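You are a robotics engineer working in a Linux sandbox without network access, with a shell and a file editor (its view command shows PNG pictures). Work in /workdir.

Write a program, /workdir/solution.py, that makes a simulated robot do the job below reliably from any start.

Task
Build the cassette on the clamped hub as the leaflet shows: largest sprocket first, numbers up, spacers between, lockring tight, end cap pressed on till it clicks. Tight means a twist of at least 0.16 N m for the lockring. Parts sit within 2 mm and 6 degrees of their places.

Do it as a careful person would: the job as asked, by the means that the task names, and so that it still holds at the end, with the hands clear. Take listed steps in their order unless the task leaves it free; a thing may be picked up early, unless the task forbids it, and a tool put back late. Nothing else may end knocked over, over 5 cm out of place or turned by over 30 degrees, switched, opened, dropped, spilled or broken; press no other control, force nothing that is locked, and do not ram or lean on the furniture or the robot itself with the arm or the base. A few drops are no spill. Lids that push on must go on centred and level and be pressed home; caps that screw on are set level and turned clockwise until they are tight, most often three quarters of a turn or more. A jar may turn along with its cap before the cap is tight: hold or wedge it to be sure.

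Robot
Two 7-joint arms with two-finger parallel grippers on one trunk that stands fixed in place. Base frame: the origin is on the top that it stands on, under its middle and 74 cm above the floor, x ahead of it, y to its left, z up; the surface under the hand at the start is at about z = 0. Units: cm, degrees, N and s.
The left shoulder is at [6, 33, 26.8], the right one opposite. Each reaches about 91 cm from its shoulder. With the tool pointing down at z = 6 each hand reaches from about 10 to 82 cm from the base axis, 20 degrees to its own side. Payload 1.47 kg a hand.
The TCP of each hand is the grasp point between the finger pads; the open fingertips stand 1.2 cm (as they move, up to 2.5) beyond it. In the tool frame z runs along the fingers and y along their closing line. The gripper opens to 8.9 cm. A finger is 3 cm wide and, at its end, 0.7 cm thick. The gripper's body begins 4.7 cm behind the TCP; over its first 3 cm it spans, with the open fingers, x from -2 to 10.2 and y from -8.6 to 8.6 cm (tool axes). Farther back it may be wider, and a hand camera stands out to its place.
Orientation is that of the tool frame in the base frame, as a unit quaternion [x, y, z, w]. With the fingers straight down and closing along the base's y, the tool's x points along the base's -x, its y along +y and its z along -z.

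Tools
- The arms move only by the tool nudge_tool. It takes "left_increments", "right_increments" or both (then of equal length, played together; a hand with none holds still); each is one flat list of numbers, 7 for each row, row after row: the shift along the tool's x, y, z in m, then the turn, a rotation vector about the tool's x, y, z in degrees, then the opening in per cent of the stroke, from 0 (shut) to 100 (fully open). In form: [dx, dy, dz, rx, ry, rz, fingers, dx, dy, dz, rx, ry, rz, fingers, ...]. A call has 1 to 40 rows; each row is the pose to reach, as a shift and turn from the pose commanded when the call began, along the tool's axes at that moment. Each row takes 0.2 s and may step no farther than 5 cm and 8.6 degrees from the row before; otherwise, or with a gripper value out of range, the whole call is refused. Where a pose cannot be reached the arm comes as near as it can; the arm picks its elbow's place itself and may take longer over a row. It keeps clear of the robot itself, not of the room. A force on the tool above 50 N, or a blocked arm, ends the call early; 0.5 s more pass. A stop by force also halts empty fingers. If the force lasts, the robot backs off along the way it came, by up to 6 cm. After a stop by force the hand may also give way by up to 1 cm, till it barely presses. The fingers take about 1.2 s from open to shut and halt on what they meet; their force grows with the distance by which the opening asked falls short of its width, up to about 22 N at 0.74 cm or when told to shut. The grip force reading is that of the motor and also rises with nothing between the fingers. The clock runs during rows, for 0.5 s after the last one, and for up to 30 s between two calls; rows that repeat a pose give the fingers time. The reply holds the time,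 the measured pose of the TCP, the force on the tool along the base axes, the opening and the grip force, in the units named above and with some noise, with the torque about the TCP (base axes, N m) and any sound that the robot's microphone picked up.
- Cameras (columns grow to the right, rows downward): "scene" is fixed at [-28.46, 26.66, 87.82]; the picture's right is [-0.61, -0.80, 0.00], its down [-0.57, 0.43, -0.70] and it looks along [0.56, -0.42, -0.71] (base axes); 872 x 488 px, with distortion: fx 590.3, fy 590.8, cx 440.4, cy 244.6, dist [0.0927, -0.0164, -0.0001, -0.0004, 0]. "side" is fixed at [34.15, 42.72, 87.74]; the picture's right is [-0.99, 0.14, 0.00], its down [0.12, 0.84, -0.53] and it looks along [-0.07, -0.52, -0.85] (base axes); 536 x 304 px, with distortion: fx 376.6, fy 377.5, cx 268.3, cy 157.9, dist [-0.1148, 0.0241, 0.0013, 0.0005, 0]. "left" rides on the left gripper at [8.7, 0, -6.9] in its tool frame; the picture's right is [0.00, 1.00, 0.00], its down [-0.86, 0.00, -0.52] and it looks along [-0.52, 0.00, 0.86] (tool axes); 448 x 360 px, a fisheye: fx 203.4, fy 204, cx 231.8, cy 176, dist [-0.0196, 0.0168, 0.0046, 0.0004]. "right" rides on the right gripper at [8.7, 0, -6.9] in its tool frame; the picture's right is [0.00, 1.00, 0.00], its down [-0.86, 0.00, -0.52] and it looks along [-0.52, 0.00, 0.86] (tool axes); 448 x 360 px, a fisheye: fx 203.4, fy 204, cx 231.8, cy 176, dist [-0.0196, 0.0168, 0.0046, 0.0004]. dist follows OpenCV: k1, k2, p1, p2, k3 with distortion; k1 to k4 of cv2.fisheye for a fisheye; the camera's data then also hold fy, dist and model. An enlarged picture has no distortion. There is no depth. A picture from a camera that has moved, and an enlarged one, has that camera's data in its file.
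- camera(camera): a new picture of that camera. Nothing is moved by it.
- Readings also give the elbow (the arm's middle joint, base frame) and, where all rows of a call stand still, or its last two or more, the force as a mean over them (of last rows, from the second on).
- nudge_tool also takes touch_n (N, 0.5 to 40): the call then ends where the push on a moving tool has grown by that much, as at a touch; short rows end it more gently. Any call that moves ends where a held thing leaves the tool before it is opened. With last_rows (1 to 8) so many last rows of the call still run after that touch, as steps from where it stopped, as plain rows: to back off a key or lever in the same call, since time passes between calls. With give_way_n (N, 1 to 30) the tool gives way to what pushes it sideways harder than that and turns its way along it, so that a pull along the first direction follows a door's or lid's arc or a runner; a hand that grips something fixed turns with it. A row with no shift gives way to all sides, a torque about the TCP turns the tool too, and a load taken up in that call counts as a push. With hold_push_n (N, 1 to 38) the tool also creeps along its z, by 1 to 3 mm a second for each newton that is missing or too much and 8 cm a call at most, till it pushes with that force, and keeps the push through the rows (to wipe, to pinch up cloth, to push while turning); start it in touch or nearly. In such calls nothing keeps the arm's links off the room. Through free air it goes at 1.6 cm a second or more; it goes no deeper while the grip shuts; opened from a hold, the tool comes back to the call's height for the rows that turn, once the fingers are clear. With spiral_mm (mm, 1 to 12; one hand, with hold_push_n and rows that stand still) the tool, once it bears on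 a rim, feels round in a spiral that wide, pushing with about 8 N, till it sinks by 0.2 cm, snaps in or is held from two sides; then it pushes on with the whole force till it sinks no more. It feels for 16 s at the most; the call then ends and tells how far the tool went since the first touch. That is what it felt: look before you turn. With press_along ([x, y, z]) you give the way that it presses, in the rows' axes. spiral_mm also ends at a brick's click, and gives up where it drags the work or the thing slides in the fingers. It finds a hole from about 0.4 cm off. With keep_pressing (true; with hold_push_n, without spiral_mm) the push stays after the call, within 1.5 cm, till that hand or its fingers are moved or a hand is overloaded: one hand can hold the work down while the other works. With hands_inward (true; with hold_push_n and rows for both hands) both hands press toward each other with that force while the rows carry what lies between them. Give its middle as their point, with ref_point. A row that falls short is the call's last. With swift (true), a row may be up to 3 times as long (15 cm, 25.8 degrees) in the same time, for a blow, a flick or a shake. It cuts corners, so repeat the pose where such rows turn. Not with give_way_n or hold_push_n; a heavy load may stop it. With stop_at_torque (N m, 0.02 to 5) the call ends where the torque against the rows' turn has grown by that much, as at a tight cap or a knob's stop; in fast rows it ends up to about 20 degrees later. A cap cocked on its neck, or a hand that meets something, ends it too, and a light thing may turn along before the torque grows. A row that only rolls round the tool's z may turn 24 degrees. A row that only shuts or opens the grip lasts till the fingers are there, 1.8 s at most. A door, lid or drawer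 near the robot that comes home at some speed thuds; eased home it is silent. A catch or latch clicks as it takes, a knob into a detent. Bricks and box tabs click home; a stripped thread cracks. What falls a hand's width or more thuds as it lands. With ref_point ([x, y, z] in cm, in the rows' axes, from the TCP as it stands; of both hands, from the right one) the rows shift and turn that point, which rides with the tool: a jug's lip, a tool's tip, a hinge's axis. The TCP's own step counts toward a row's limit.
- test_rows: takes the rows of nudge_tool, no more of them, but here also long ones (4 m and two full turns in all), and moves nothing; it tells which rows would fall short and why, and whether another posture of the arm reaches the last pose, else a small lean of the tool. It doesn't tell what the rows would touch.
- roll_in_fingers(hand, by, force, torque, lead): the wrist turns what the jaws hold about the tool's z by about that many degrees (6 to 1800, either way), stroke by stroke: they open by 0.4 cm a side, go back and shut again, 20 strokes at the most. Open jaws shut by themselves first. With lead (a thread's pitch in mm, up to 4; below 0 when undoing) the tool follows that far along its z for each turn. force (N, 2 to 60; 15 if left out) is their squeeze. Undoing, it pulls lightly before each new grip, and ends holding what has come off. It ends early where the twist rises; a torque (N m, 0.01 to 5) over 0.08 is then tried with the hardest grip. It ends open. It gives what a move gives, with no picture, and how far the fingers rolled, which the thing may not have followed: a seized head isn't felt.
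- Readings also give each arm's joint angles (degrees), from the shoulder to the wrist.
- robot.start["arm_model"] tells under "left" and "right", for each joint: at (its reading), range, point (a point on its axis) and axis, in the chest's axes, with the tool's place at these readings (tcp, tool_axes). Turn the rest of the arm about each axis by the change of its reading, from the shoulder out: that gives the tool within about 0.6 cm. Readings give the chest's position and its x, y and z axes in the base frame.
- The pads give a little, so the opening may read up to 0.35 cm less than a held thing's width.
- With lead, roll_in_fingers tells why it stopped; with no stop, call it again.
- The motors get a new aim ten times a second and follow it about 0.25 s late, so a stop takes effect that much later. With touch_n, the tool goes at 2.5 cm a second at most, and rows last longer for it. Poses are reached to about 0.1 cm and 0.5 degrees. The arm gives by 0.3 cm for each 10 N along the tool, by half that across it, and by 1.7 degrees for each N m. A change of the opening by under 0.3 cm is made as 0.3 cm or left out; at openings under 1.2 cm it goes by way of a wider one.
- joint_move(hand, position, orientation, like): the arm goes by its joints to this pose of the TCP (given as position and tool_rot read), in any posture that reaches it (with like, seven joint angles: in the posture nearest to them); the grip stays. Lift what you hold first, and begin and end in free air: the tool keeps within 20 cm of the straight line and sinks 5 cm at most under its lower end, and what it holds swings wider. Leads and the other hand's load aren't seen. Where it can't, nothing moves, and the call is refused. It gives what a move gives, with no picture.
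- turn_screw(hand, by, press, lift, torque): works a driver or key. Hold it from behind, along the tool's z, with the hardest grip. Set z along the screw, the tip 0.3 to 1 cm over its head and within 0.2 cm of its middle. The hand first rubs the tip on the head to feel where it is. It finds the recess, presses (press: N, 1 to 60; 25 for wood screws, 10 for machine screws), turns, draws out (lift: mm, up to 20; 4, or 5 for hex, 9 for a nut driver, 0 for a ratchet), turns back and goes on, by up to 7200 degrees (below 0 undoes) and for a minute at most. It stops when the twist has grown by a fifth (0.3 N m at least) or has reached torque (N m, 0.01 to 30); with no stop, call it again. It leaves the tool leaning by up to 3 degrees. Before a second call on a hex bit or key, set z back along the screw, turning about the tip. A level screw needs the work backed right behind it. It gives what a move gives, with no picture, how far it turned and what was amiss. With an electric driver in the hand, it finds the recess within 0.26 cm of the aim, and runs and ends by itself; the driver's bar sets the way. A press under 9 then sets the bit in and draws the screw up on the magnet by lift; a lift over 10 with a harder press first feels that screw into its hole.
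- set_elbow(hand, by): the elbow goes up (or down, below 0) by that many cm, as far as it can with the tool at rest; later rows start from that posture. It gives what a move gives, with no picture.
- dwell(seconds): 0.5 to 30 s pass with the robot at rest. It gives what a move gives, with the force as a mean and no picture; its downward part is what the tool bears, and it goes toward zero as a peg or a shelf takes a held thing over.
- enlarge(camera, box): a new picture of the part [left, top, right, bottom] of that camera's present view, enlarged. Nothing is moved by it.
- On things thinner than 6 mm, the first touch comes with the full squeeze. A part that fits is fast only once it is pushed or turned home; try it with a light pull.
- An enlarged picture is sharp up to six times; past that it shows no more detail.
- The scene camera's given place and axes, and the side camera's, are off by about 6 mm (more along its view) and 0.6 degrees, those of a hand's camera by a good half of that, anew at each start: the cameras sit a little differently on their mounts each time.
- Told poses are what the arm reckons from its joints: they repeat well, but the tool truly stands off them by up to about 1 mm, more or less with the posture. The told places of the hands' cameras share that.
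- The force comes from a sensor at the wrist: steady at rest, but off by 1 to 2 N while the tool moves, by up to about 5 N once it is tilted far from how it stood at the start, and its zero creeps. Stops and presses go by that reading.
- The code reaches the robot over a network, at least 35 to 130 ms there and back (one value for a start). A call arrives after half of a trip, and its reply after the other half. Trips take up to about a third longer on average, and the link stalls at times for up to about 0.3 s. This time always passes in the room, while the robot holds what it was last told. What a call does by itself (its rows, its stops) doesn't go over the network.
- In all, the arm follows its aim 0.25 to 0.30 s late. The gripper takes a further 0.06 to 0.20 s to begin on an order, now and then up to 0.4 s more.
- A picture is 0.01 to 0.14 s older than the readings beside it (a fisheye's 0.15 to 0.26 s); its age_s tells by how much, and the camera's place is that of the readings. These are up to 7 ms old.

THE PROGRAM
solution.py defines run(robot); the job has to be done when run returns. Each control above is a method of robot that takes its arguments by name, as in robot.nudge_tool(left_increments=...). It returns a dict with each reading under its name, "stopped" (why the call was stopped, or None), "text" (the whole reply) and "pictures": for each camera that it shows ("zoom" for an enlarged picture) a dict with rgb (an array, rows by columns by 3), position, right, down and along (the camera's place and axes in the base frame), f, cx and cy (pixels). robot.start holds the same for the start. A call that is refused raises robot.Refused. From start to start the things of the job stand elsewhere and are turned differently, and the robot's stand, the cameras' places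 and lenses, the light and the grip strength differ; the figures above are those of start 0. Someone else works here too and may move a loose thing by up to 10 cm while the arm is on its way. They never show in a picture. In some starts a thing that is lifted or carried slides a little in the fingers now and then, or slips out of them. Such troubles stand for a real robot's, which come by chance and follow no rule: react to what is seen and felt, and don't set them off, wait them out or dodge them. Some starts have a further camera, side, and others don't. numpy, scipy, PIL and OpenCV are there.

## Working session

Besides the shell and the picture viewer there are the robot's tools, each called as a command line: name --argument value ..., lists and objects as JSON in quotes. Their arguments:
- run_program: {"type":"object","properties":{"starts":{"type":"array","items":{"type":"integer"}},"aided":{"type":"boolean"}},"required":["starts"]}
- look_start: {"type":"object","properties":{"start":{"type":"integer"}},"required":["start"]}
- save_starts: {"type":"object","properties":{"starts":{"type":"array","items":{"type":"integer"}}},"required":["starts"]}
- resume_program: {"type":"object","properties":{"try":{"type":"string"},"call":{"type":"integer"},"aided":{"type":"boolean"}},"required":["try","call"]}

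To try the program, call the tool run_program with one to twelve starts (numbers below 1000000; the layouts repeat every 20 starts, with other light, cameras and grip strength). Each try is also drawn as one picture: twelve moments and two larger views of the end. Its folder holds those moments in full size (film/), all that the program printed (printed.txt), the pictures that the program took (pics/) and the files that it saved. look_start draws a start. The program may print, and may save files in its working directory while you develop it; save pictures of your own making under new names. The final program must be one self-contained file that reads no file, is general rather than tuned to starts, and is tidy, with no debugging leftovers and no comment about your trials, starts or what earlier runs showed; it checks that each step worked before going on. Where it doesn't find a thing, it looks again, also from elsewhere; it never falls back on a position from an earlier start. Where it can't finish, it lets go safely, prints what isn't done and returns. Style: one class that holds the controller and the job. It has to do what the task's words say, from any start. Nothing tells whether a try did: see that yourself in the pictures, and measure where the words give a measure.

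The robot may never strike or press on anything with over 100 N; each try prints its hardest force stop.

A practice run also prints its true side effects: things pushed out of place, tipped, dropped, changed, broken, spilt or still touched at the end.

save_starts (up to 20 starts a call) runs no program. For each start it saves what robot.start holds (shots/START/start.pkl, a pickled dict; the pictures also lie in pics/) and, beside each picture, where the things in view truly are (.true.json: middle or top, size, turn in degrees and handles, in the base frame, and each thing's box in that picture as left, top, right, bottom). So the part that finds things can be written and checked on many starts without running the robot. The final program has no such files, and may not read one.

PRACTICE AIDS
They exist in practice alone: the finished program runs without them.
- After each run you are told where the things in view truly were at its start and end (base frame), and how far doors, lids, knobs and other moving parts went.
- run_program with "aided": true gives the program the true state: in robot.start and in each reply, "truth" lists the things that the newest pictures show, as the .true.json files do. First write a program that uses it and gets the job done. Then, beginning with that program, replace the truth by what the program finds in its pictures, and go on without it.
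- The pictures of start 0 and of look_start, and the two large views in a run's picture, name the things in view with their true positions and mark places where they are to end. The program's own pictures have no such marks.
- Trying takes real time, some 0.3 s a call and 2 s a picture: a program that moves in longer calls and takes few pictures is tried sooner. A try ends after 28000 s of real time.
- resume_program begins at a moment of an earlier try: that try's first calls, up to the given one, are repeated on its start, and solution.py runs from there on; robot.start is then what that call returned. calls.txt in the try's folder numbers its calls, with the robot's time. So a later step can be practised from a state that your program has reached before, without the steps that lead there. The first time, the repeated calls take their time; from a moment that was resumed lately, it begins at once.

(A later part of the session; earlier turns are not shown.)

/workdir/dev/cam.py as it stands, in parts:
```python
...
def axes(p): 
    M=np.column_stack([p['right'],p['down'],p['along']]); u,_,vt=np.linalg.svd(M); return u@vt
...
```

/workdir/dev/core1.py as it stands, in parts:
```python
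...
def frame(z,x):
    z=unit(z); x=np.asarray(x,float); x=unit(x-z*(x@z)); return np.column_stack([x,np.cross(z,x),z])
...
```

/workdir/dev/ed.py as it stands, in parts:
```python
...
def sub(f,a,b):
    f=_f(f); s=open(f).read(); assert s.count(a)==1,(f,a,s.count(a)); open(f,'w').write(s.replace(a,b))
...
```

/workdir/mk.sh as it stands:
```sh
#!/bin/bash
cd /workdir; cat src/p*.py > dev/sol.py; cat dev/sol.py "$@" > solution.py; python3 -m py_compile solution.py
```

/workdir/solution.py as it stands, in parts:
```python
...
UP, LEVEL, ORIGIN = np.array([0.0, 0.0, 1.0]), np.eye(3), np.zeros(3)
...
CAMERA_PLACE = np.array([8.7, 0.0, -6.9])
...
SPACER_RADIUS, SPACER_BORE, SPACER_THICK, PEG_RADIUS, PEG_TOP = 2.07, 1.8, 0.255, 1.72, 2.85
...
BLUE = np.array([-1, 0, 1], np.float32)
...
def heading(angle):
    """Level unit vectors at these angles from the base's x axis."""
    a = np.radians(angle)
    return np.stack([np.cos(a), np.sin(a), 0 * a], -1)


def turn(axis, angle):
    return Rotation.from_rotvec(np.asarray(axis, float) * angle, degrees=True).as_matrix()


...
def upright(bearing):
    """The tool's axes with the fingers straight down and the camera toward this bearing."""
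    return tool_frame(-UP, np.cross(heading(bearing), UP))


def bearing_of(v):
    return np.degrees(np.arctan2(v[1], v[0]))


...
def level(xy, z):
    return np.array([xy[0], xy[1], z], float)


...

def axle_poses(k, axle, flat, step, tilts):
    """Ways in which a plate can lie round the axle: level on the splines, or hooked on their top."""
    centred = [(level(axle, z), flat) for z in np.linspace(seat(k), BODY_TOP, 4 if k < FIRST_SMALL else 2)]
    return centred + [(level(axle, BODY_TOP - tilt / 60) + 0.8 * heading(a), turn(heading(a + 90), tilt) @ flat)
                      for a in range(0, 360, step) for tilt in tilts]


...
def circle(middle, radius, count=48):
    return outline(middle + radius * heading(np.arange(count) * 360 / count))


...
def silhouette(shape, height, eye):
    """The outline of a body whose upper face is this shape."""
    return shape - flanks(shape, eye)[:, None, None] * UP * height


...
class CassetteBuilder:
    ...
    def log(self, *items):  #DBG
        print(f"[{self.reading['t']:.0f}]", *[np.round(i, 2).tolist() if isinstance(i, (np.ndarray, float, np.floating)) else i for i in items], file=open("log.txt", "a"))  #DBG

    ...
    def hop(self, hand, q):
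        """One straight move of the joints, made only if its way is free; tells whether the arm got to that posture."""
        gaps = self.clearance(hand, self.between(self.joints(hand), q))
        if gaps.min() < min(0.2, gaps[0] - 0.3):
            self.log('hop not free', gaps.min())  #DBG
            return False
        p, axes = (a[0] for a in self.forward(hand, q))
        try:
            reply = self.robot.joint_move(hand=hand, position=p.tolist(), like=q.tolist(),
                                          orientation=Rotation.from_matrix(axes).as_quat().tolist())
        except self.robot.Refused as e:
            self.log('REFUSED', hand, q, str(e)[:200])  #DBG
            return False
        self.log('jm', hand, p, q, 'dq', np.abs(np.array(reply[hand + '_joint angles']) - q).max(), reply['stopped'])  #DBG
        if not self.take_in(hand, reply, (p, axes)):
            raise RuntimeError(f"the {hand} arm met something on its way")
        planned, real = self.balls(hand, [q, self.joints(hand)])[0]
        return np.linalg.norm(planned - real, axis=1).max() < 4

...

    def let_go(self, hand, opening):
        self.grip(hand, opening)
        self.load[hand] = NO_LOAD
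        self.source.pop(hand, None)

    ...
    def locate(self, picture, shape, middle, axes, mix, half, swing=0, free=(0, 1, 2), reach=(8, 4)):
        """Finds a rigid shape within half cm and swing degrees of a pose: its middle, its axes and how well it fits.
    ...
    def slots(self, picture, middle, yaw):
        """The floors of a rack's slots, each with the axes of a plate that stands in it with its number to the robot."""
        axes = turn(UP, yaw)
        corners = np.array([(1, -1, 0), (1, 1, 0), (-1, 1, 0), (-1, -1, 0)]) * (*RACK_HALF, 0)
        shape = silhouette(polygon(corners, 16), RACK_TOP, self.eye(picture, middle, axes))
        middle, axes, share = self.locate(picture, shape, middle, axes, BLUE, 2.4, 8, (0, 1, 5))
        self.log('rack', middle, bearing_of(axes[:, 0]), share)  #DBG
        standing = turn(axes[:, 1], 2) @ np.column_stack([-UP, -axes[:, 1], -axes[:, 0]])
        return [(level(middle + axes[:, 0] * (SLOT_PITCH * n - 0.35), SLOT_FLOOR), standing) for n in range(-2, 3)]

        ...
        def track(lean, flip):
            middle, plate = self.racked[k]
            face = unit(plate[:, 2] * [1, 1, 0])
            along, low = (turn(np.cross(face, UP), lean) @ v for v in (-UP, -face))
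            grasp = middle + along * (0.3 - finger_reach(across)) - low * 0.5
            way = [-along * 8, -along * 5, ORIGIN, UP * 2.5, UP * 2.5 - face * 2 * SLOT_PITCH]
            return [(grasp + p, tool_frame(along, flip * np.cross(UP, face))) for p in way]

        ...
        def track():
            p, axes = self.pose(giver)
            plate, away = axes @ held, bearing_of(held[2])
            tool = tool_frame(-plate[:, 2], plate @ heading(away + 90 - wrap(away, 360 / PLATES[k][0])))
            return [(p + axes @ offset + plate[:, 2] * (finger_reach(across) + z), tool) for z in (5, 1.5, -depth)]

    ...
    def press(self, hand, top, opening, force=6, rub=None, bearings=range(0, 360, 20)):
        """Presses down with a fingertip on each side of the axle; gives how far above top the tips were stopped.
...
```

```bash
cd /workdir && cat src/pa_ring.py src/pb_job.py
```

```text
    # ------------------------------------------------------------------ round parts

    def rim_track(self, name, top, part, lean, bearing):
        """The way to take a round part by its rim; leaning fingers hold it near their lower edge.

        The last spacers are held less deep, so that they reach the splines before the fingertips reach the stack.
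        """
        face, radius = part[:, 2], ROUND[name][0]
        depth = min(ROUND[name][5] - 0.25 * ("spacer" in name and len(self.stacked) > 7), top[2] + 0.2)
        aside = 1.35 if lean and top[2] < 0.6 else min(1, abs(lean) / 25)
        closing = unit(np.cross(heading(bearing), face))
        axes = turn(closing, lean) @ tool_frame(-face, closing)
        along, high = axes[:, 2], axes[:, 0] * np.sign(lean)
        tips = top + face * ((1.5 - aside) * high @ face - depth) + high * aside
        in_bench = max(0, 1.5 * abs(axes[2, 0]) - tips[2] - 0.2)
        grasp = tips + along * (in_bench / along[2] - finger_reach(2 * radius))
        return [(grasp + p, axes) for p in (-along * 8, -along * 4, ORIGIN, UP * 1.5, UP * 1.5 - along * 4)]

    def take_round(self, name, tops, part=LEVEL):
        """Takes the handiest of some round parts, striking it from the list; gives the hand and its pose in the tool."""
        radius, askew = ROUND[name][0], bool(part[2, 2] < 0.99)
        part = part if askew else LEVEL
        bearings = bearing_of(part[:, 2]) + np.array([-15, 0, 15, 165, 180, 195]) if askew else range(0, 360, 20)
        for leans in ([0], [0, 15, -15, 25, -25, 35, -35, 45, -45])[askew:]:
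            holds = [(n, lean, b) for n in range(len(tops)) for lean in leans for b in bearings]
            tracks = [self.rim_track(name, tops[n], part, lean, b) for n, lean, b in holds]
            if min(self.costs(hand, tracks, 2 * radius + 1).min() for hand in HANDS) < 150:
                break
        beside = [any(0 < np.linalg.norm(top - tops[n]) < 7 and abs(unit(top - tops[n]) @ track[0][1][:, 1]) > 0.7
                      for top in tops) for (n, _, _), track in zip(holds, tracks)]
        sights = np.array([np.linspace(p + axes @ CAMERA_PLACE, track[2][0], 6) for track in tracks for p, axes in track[1:2]])
        past_mast = (np.linalg.norm(sights[:, :, None] - MAST_BALLS[:, :3], axis=3) - MAST_BALLS[:, 3]).min((1, 2))
        extra = 4 * np.abs([lean for _, lean, _ in holds]) + 40 * np.array(beside) + 40 * np.maximum(4 - past_mast, 0)
        extra += [600 * (1 + track[0][1][2, 2]) * askew for track in tracks]
        opening = 2 * radius + (1 if "spacer" in name else 1.6)
        if name == "spacer":
            extra += self.snags(tracks, opening, tops[0], part, radius)
        hand, best = self.send_tight(tracks, opening, extra)
        n, lean, bearing = holds[best]
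        guess = tops.pop(n)
        self.glide(hand, tracks[best][1:2])
        picture = self.snap(hand, guess, radius + 2)
        for rise in (0, 1, 2, -1.3, -2.6):
            top, _, share = self.find_round(picture, name, guess + rise * UP, 1.3 + 0.3 * abs(rise), part)
            top, seen, share = self.find_round(picture, name, top, 0.1, part, True) if askew else (top, part, share)
            self.log('take', name, hand, lean, bearing, top, top - guess, share)  #DBG
            settled = min(abs(top[2] - guess[2] - rise), abs(top[2] - guess[2])) < 0.6
            if share > 0.55 and settled and top[2] > ROUND[name][2] - 0.4:
                break
        else:
            raise RuntimeError(f"the {name} is not where it was seen")
        track = self.rim_track(name, top, seen, lean, bearing)
        self.pick(hand, track, 2 * radius - 0.22, 2 * radius + 0.2, 0.6)
        grasp, axes = track[2]
        self.load[hand] = np.array([[*(top - grasp - UP * ROUND[name][2] / 2) @ axes, radius + 0.4]])
        return hand, (top - grasp) @ axes, axes.T @ seen

    def round_in_hand(self, hand, name, offset, held):
        """Where a round part sits in the fingers: the middle of its top and its axes, in the tool frame."""
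        p, axes = self.pose(hand)
        top, part = p + axes @ offset, axes @ held
        picture = self.snap(hand, top - part[:, 2] * ROUND[name][2] / 2, ROUND[name][0] + 1.3)
        starts = [(0.1, part)] + [(1.0, turn(axes[:, 1], tilt) @ part) for tilt in (0, 15, -15, 30, -30)]
        top, part, share = max((self.find_round(picture, name, top, *start, True) for start in starts), key=share_of)
        self.log('in hand', name, 'slide', (top - p) @ axes - offset, np.degrees(part[:2, 2]), share)  #DBG
        if share < 0.45:
            raise RuntimeError(f"the {name} does not show in the fingers")
        return (top - p) @ axes, axes.T @ part

    def set_round(self, hand, name, offset, held, start, rest, force):
        """Lines a held round part up with the hub, its top at the height start, and lowers it toward the height rest.

        It is let go once it is within 0.3 cm of that, or as near as the fingertips allow.
        """
        above = AXLE_TOP + ROUND[name][4] * (name != "spacer") + 1.9
        turns = [turn(UP, b) @ held.T for b in range(0, 360, 20)]
        tracks = [[(level(self.axis[hand], z) - a @ offset, a) for z in (above + 2.5, above, rest)] for a in turns]
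        self.glide(hand, tracks[self.go(hand, tracks)][1:2])
        for n in range(4):
            offset, held = self.round_in_hand(hand, name, offset, held)
            axis, axes = self.find_stack(hand), self.pose(hand)[1]
            tilt = np.degrees(np.cross(axes @ held[:, 2], UP))
            axes = turn(tilt, np.linalg.norm(tilt) > 3) @ axes
            goal = rest
            if name == "spacer":
                tips = axes[2] @ (UP * finger_reach(self.width(hand)) - offset) - 1.5 * abs(axes[2, 0])
                goal, axis = rest - SPACER_THICK - tips, axis - axes @ SPACER_BIAS
                axis = axis + self.miss()  #DBG
            self.glide(hand, [(level(axis, z) - axes @ offset, axes) for z in (above - 0.8, start)], rest=0, step=1.5)
            if self.thread(hand, offset, level(axis, goal - 0.3), axes, goal + 0.3, force) or n == 3:
                break
            self.glide(hand, [(level(axis, above) - axes @ offset, axes)], step=1.5)
        self.let_go(hand, 2 * ROUND[name][0] + 0.9)

    def place_round(self, hand, name, *how):
        """Sets a held round part on the hub. One that leaves the fingers over the hub counts as being there."""
        try:
            self.set_round(hand, name, *how)
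        finally:
            if self.opening[hand] and np.linalg.norm((self.pose(hand)[0] - self.hub)[:2]) < 4:
                self.placed.add(name)
        if not self.shift(hand, UP * (20.5 - self.aim[hand][0][2])):
            self.back_off(hand)

    def miss(self):  #DBG
        return 0  #DBG

    def centre_spacer(self, hand, top, bearings):
        """Closes the jaws loosely round a spacer that hangs on the splines, so that it is centred and drops.

        Tells whether they still feel it there afterwards.
        """
        self.park(OTHER[hand])
        self.grip(hand, 7)
        low = max(top - 0.1, BODY_TOP - 1.5) + finger_reach(2 * SPACER_RADIUS)
        tracks = self.hub_tracks(hand, (22, 20.5, low), bearings)
        _, (high, axes), _ = tracks[self.go(hand, tracks)]
        self.glide(hand, [(high, axes)])
        p = self.find_stack(hand) + UP * low
        self.glide(hand, [(p, axes)], touch_n=4)
        self.grip(hand, 2 * SPACER_RADIUS + 0.2)
        self.glide(hand, [(p + axes[:, 1] * aside, axes) for aside in (0.14, -0.14, 0)], step=0.06, touch_n=6)
        self.grip(hand, 3.7)
        hangs = self.width(hand) > 3.9
        self.log('hangs', self.width(hand))  #DBG
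        self.grip(hand, 5.5)
        self.glide(hand, [(high, axes)])
        return hangs

    def take_spacer(self):
        """Takes a spacer from its peg, or one that has been dropped."""
        known, self.spacers = self.spacers, []
        known = known or next(filter(None, map(self.pegged_spacers, islice(self.viewpoints(), 3))), [])
        stray = (not known or self.attempt in (1, 2)) and self.stray_spacer()
        if not known and not stray:
            raise RuntimeError("no spacer is to be seen")
        taken = self.take_round("spacer", [stray[0]], stray[1]) if stray else self.take_round("pegged spacer", known)
        self.spacers = known
        return taken

    def fit_spacer(self, k):
        hand, top = self.nearer_hand(), seat(k) + PLATE_THICK / 2 + SPACER_THICK
        if "spacer" not in self.placed:
            hand, offset, held = self.take_spacer()
            self.place_round(hand, "spacer", offset, held, 15.3, top, 5)
            if self.spacer_shows(hand, self.find_stack(hand) + UP * top):
                return self.placed.remove("spacer")
        for n in range(3):
            if n == 2:
                self.press(hand, top, 3.9)
            hangs = self.centre_spacer(hand, top, range(80 * n, 80 * n + 60, 20))
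            if self.spacer_shows(hand, self.find_stack(hand) + UP * top):
                return self.placed.remove("spacer")
        if not hangs and self.stray_spacer():
            self.placed.remove("spacer")
        raise RuntimeError("the spacer does not go home")

    def take_loose(self, name):
        """Finds a round part on the bench and takes it."""
        for picture in self.viewpoints():
            found = [self.find_round(picture, name, guess, 1.0) for guess in self.loose_guesses(picture, name)[:5]]
            self.log('loose', name, [(np.round(f[0], 1).tolist(), round(f[2], 2)) for f in found])  #DBG
            for top, _, share in sorted(found, key=share_of, reverse=True):
                if share > 0.7:
                    sight = top - self.camera(picture)[0]
                    rise = ROUND[name][4] - top[2]
                    if abs(rise) < 6:
                        return self.take_round(name, [top + sight * rise / sight[2]])
        raise RuntimeError(f"the {name} is not to be seen")

    def twist_held(self, hand):
        """The twist in N m that the gripped lockring bears when the fingers try to turn it on."""
        self.grip(hand, 0)
        slack, twists = self.reading[hand + "_moment"][2], []
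        for _ in range(4):
            p, axes = self.aim[hand]
            self.glide(hand, [(p, turn(UP, -2) @ axes)], spin=1, rest=2)
            twists.append(self.reading[hand + "_moment"][2] - slack)
        self.grip(hand, 5.2)
        self.log('twists', np.array(twists))  #DBG
        return np.median(twists)

    def lockring_there(self, hand):
        """Whether jaws that stand open round the lockring's place meet it when they close."""
        self.grip(hand, 2.8)
        there = self.width(hand) > 3.3
        self.grip(hand, 5.2)
        return there

    def fit_lockring(self):
        hand, just_set = self.nearer_hand(), "lockring" not in self.placed
        if just_set:
            hand, offset, held = self.take_loose("lockring")
            self.place_round(hand, "lockring", offset, held, 17.0, LOCKRING_SET, 6)
        self.park(OTHER[hand])
        self.park(hand)
        self.grip(hand, 5.2)
        tracks = self.hub_tracks(hand, (22, 20, 17))
        track = tracks[self.go(hand, tracks)]
        self.glide(hand, track[1:2])
        axis, axes = self.find_stack(hand), track[0][1]
        for n in range(5):
            tips = level(axis, max(LOCKRING_SET - 0.2 * n, LOCKRING_TIGHT + 0.1) - 0.7)
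            self.glide(hand, [(tips + UP * finger_reach(3.8), axes)], opening=5.2, touch_n=5)
            if n == 0 and not just_set and not self.lockring_there(hand):
                self.placed.remove("lockring")
                raise RuntimeError("the lockring is not on the hub")
            reply = self.robot.roll_in_fingers(hand=hand, by=720, lead=1.0, torque=0.22)
            self.take_in(hand, reply)
            self.log('roll', reply['fingers rolled'], reply['stopped'], reply['text'].split('strokes')[1][:150], self.pose(hand)[0])  #DBG
            axes = upright(bearing_of(self.aim[hand][1][:, 0]))
            if reply["fingers rolled"] < 715 or n == 4:
                self.glide(hand, [(tips + UP * finger_reach(3.8), axes)], opening=5.2, touch_n=5)
                if self.twist_held(hand) > 0.185:
                    break
        else:
            raise RuntimeError("the lockring does not come tight")
        self.shift(hand, 4 * UP)
        if self.press(hand, LOCKRING_TIGHT, 2.5) > 0.2:
            raise RuntimeError("the lockring is tight but not down on the sprockets")

    def fit_cap(self):
        hand = self.nearer_hand()
        if "end cap" not in self.placed:
            hand, offset, held = self.take_loose("end cap")
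            self.heard = ""
            self.place_round(hand, "end cap", offset, held, 18.6, CAP_HOME + 0.6, 14)
        for force in (24, 30, 36):
            height = self.press(hand, CAP_HOME, 0.3, force)
            if height < 0.25 and ("snap" in self.heard or "click" in self.heard):
                return
            if height < -0.3:
                self.placed.remove("end cap")
                raise RuntimeError("the end cap is not on the axle")
        raise RuntimeError("the end cap does not click home")

    # ------------------------------------------------------------------ the job

    def clear_hands(self):
        """Draws both hands clear of the work and puts down whatever they hold."""
        for hand in sorted(HANDS, key=lambda hand: not self.opening[hand]):
            with suppress(RuntimeError, self.robot.Refused):
                if not self.opening[hand] and self.clearance(hand, self.joints(hand))[0] < 2:
                    self.shift(hand, 5 * UP, step=1.5)
                    self.log('lifted clear')  #DBG
                if not self.opening[hand] and hand in self.source:
                    self.put_back(hand)
            with suppress(RuntimeError, self.robot.Refused):
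                if not self.opening[hand]:
                    self.lay_down(hand)
            with suppress(RuntimeError, self.robot.Refused):
                self.back_off(hand)
                self.park(hand)

    def persist(self, name, step):
        """Tries a step until it has worked; tells whether it did."""
        for self.attempt in range(10):
            try:
                self.log('STEP', name)  #DBG
                step()
                return True
            except (RuntimeError, self.robot.Refused) as trouble:
                print(f"{name}: {trouble}")
                self.log('TROUBLE', name, trouble)  #DBG
                self.on_trouble()  #DBG
                self.clear_hands()
        return False

    def on_trouble(self):  #DBG
        self.truth_log('trouble')  #DBG

    def truth_log(self, tag):  #DBG
        if 'truth' not in self.robot.start: return  #DBG
        T = {}  #DBG
        for cam in ('scene', self.nearer_hand()) if tag == 'trouble' else (self.nearer_hand(),):  #DBG
            T.update({(t['name'], *t['centre']): {**t, 'name': t['name'].replace('shiny ', '').replace('-tooth sprocket', '').replace('sprocket ', '')} for t in self.robot.camera(camera=cam).get('truth', [])})  #DBG
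        near = lambda t: np.linalg.norm(np.array(t['centre'][:2]) - self.hub[:2])  #DBG
        if self.hub is not None: self.log('TRUTH', tag, ' '.join(f"{t['name'][:12]}:{t['centre'][2]}" + (f"(d{near(t):.1f},t{t['tilt']})" if t['tilt'] > 1 or near(t) > .17 else '') for t in sorted(T.values(), key=lambda t: t['centre'][2]) if near(t) < 5))  #DBG
        if tag == 'trouble': self.log('ALL', ' '.join(f"{t['name'][:12]}{t['centre']}t{t['tilt']}" for t in T.values()).replace(', ', ','))  #DBG

    def steps(self):
        steps = [("survey", self.survey)]
        for k, (teeth, _) in enumerate(PLATES):
            steps.append((f"{teeth}-tooth sprocket" if teeth else "spoke guard", partial(self.fit_plate, k)))
            if 0 < k < len(PLATES) - 1:
                steps.append((f"spacer {k}", partial(self.fit_spacer, k)))
        return steps + [("lockring", self.fit_lockring), ("end cap", self.fit_cap)]

    def build(self):
        steps = self.steps()
        while steps and self.persist(*steps[0]):
            steps.pop(0)
            self.checkpoint(len(steps))  #DBG
            if len(steps) % 2 and 2 < len(steps) < 19: self.truth_log('step')  #DBG
        self.clear_hands()
        print("Not done: " + ", ".join(name for name, _ in steps) if steps else "The cassette is built.")

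    def checkpoint(self, n):  #DBG
        import pickle  #DBG
        d = {k: v for k, v in self.__dict__.items() if k not in ('robot', 'reading', 'log', 'wide')}  #DBG
        d['last'] = {k: v for k, v in self.reading.items() if k not in ('pictures', 'truth')}  #DBG
        d['first'] = {**d['last'], 'pictures': {h: {**self.robot.start['pictures'][h], 'rgb': np.zeros((360, 448, 0), np.uint8)} for h in HANDS}}  #DBG
        pickle.dump(d, open(f'left{n}.pkl', 'wb'))  #DBG


def run(robot):
    CassetteBuilder(robot).build()
```

```bash
cd /workdir && cp -r src src_051 && grep -n '.\{121,\}' src/p*.py | grep -v '#DBG' | cut -c1-220; cat dev/ed.py
```

```text
src/p2_init.py:44:            drums += [(level(self.hub, 8.0), UP, 1.8, 8.0), (level(self.hub, 5.5), UP, 7.1 if self.stacked else 3.3, 5.5)]
src/p4_move.py:199:        poses = [(self.hub + (-12, y, 21), turn(heading(b), lean) @ upright(b)) for y in (-8, 8) for b in range(0, 360, 30)]
src/p7_find.py:48:            shape = np.vstack([silhouette(circle(guess, SPACER_RADIUS), SPACER_THICK, eye), circle(guess, PEG_RADIUS)[:, ::-1]])
src/p7_find.py:70:        """The floors of a rack's slots, each with the axes of a plate that stands in it with its number to the robot."""
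src/p9_plate.py:183:        """The other hand pinches a plate that is held by its edge; gives that hand and the plate's pose in its frame."""
src/p9_plate.py:201:        """Pinches a plate, in its slot or where it was seen astray; gives the hand and the plate's pose in its frame."""
src/p9_plate.py:346:            height = self.press(hand, top, 3.9 if k else 5.5, 6 + n, rub, range(70 * n, 70 * n + (60 if n else 360), 20))
src/pa_ring.py:21:        """Takes the handiest of some round parts, striking it from the list; gives the hand and its pose in the tool."""
src/pa_ring.py:32:        sights = np.array([np.linspace(p + axes @ CAMERA_PLACE, track[2][0], 6) for track in tracks for p, axes in track[1:2]])
def _f(f): return '/workdir/src/'+f+('' if f.endswith('.py') else '.py')
def sub(f,a,b):
    f=_f(f); s=open(f).read(); assert s.count(a)==1,(f,a,s.count(a)); open(f,'w').write(s.replace(a,b))
def between(f,a,b,new):
    f=_f(f); s=open(f).read(); i=s.index(a); j=s.index(b,i+1) if b else len(s); open(f,'w').write(s[:i]+new+s[j:])
```

```bash
cd /workdir/dev && cat > e_tidy.py <<'EOF'
from ed import *
sub('p2_init','''            drums += [(level(self.hub, 8.0), UP, 1.8, 8.0), (level(self.hub, 5.5), UP, 7.1 if self.stacked else 3.3, 5.5)]
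''','''            drums += [(level(self.hub, 8.0), UP, 1.8, 8.0)]
            drums += [(level(self.hub, 5.5), UP, 7.1 if self.stacked else 3.3, 5.5)]
''')
sub('p4_move','''        poses = [(self.hub + (-12, y, 21), turn(heading(b), lean) @ upright(b)) for y in (-8, 8) for b in range(0, 360, 30)]
''','''        poses = [(self.hub + (-12, y, 21), turn(heading(b), lean) @ upright(b))
                 for y in (-8, 8) for b in range(0, 360, 30)]
''')
sub('p7_find','''            shape = np.vstack([silhouette(circle(guess, SPACER_RADIUS), SPACER_THICK, eye), circle(guess, PEG_RADIUS)[:, ::-1]])
''','''            shape = np.vstack([silhouette(circle(guess, SPACER_RADIUS), SPACER_THICK, eye),
                               circle(guess, PEG_RADIUS)[:, ::-1]])
''')
sub('p7_find','each with the axes of a plate that stands in it with its number to the robot.','each with the axes of a plate that stands in it, number to the robot.')
sub('p9_plate',"The other hand pinches a plate that is held by its edge; gives that hand and the plate's pose in its frame.","The other hand pinches a plate that is held by its edge; gives that hand and the plate's pose in it.")
sub('p9_plate',"Pinches a plate, in its slot or where it was seen astray; gives the hand and the plate's pose in its frame.","Pinches a plate, in its slot or where it was seen astray; gives the hand and the plate's pose in it.")
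sub('p9_plate','''            height = self.press(hand, top, 3.9 if k else 5.5, 6 + n, rub, range(70 * n, 70 * n + (60 if n else 360), 20))
''','''            bearings = range(70 * n, 70 * n + (60 if n else 360), 20)
            height = self.press(hand, top, 3.9 if k else 5.5, 6 + n, rub, bearings)
''')
sub('pa_ring',"Takes the handiest of some round parts, striking it from the list; gives the hand and its pose in the tool.","Takes the handiest of some round parts and strikes it from the list; gives the hand and its pose in it.")
sub('pa_ring','''        sights = np.array([np.linspace(p + axes @ CAMERA_PLACE, track[2][0], 6) for track in tracks for p, axes in track[1:2]])
''','''        sights = np.array([np.linspace(p + axes @ CAMERA_PLACE, grasp, 6) for _, (p, axes), (grasp, _), *_ in tracks])
''')
sub('p4_move','''        except self.robot.Refused as e:
            self.log('REFUSED', hand, q, str(e)[:200])  #DBG
''','''        except self.robot.Refused:
            self.log('REFUSED', hand, q, str(__import__('sys').exc_info()[1])[:200])  #DBG
''')
sub('p4_move','rest=0)\n\n\n    def let_go','rest=0)\n\n    def let_go')
sub('p1_util','+ 0.125\n\n\n\ndef axle_poses','+ 0.125\n\n\ndef axle_poses')
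EOF
python3 e_tidy.py; cd ..; cat > fin.py <<'EOF'
"""Builds the final solution.py from src: drops the #DBG lines and evens out blank lines."""
import glob,re,sys
text=''.join(open(f).read().strip('\n')+'\n\n' for f in sorted(glob.glob('/workdir/src/p*.py')))
lines=[l for l in text.split('\n') if '#DBG' not in l]
out=[]
for l in lines:
    if not l.strip():
        if out and out[-1]!='': out.append('')
        continue
    out.append(l)
text='\n'.join(out).rstrip('\n')+'\n'
text=re.sub(r'\n+(def |class )',r'\n\n\n\1',text)
open(sys.argv[1] if len(sys.argv)>1 else '/workdir/solution.py','w').write(text)
EOF
python3 fin.py /tmp/final.py && python3 -m py_compile /tmp/final.py && wc -l /tmp/final.py && grep -n '.\{121,\}' /tmp/final.py; python3 - <<'EOF'
import ast,re
src=open('/tmp/final.py').read()
t=ast.parse(src)
names=[n.name for n in ast.walk(t) if isinstance(n,ast.FunctionDef)]
for n in names:
    if len(re.findall(r'\b'+n+r'\b',src))<2: print('unused fn',n)
for n in t.body:
    if isinstance(n,ast.Assign):
        for x in ast.walk(n.targets[0]):
            if isinstance(x,ast.Name) and len(re.findall(r'\b'+x.id+r'\b',src))<2: print('unused const',x.id)
for f in ast.walk(t):
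    if isinstance(f,ast.FunctionDef):
        st={x.id for x in ast.walk(f) if isinstance(x,ast.Name) and isinstance(x.ctx,ast.Store)}|{a.arg for a in f.args.args}
        ld={x.id for x in ast.walk(f) if isinstance(x,ast.Name) and isinstance(x.ctx,ast.Load)}
        u=st-ld-{'_','self'}
        if u: print(f.name,u)
EOF
./mk.sh
```

```text
1813 /tmp/final.py
unused fn __init__
slots {'share'}
```

```bash
cd /workdir/dev && cat > e2.py <<'EOF'
from ed import *
sub('p7_find','''middle, axes, share = self.locate(picture, shape, middle, axes, BLUE, 2.4, 8, (0, 1, 5))
        self.log('rack', middle, bearing_of(axes[:, 0]), share)  #DBG''','''middle, axes, _ = self.locate(picture, shape, middle, axes, BLUE, 2.4, 8, (0, 1, 5))
        self.log('rack', middle, bearing_of(axes[:, 0]), _)  #DBG''')
EOF
python3 e2.py; cd ..; ./mk.sh; tail -5 solution.py
```

```text
        pickle.dump(d, open(f'left{n}.pkl', 'wb'))  #DBG


def run(robot):
    CassetteBuilder(robot).build()
```

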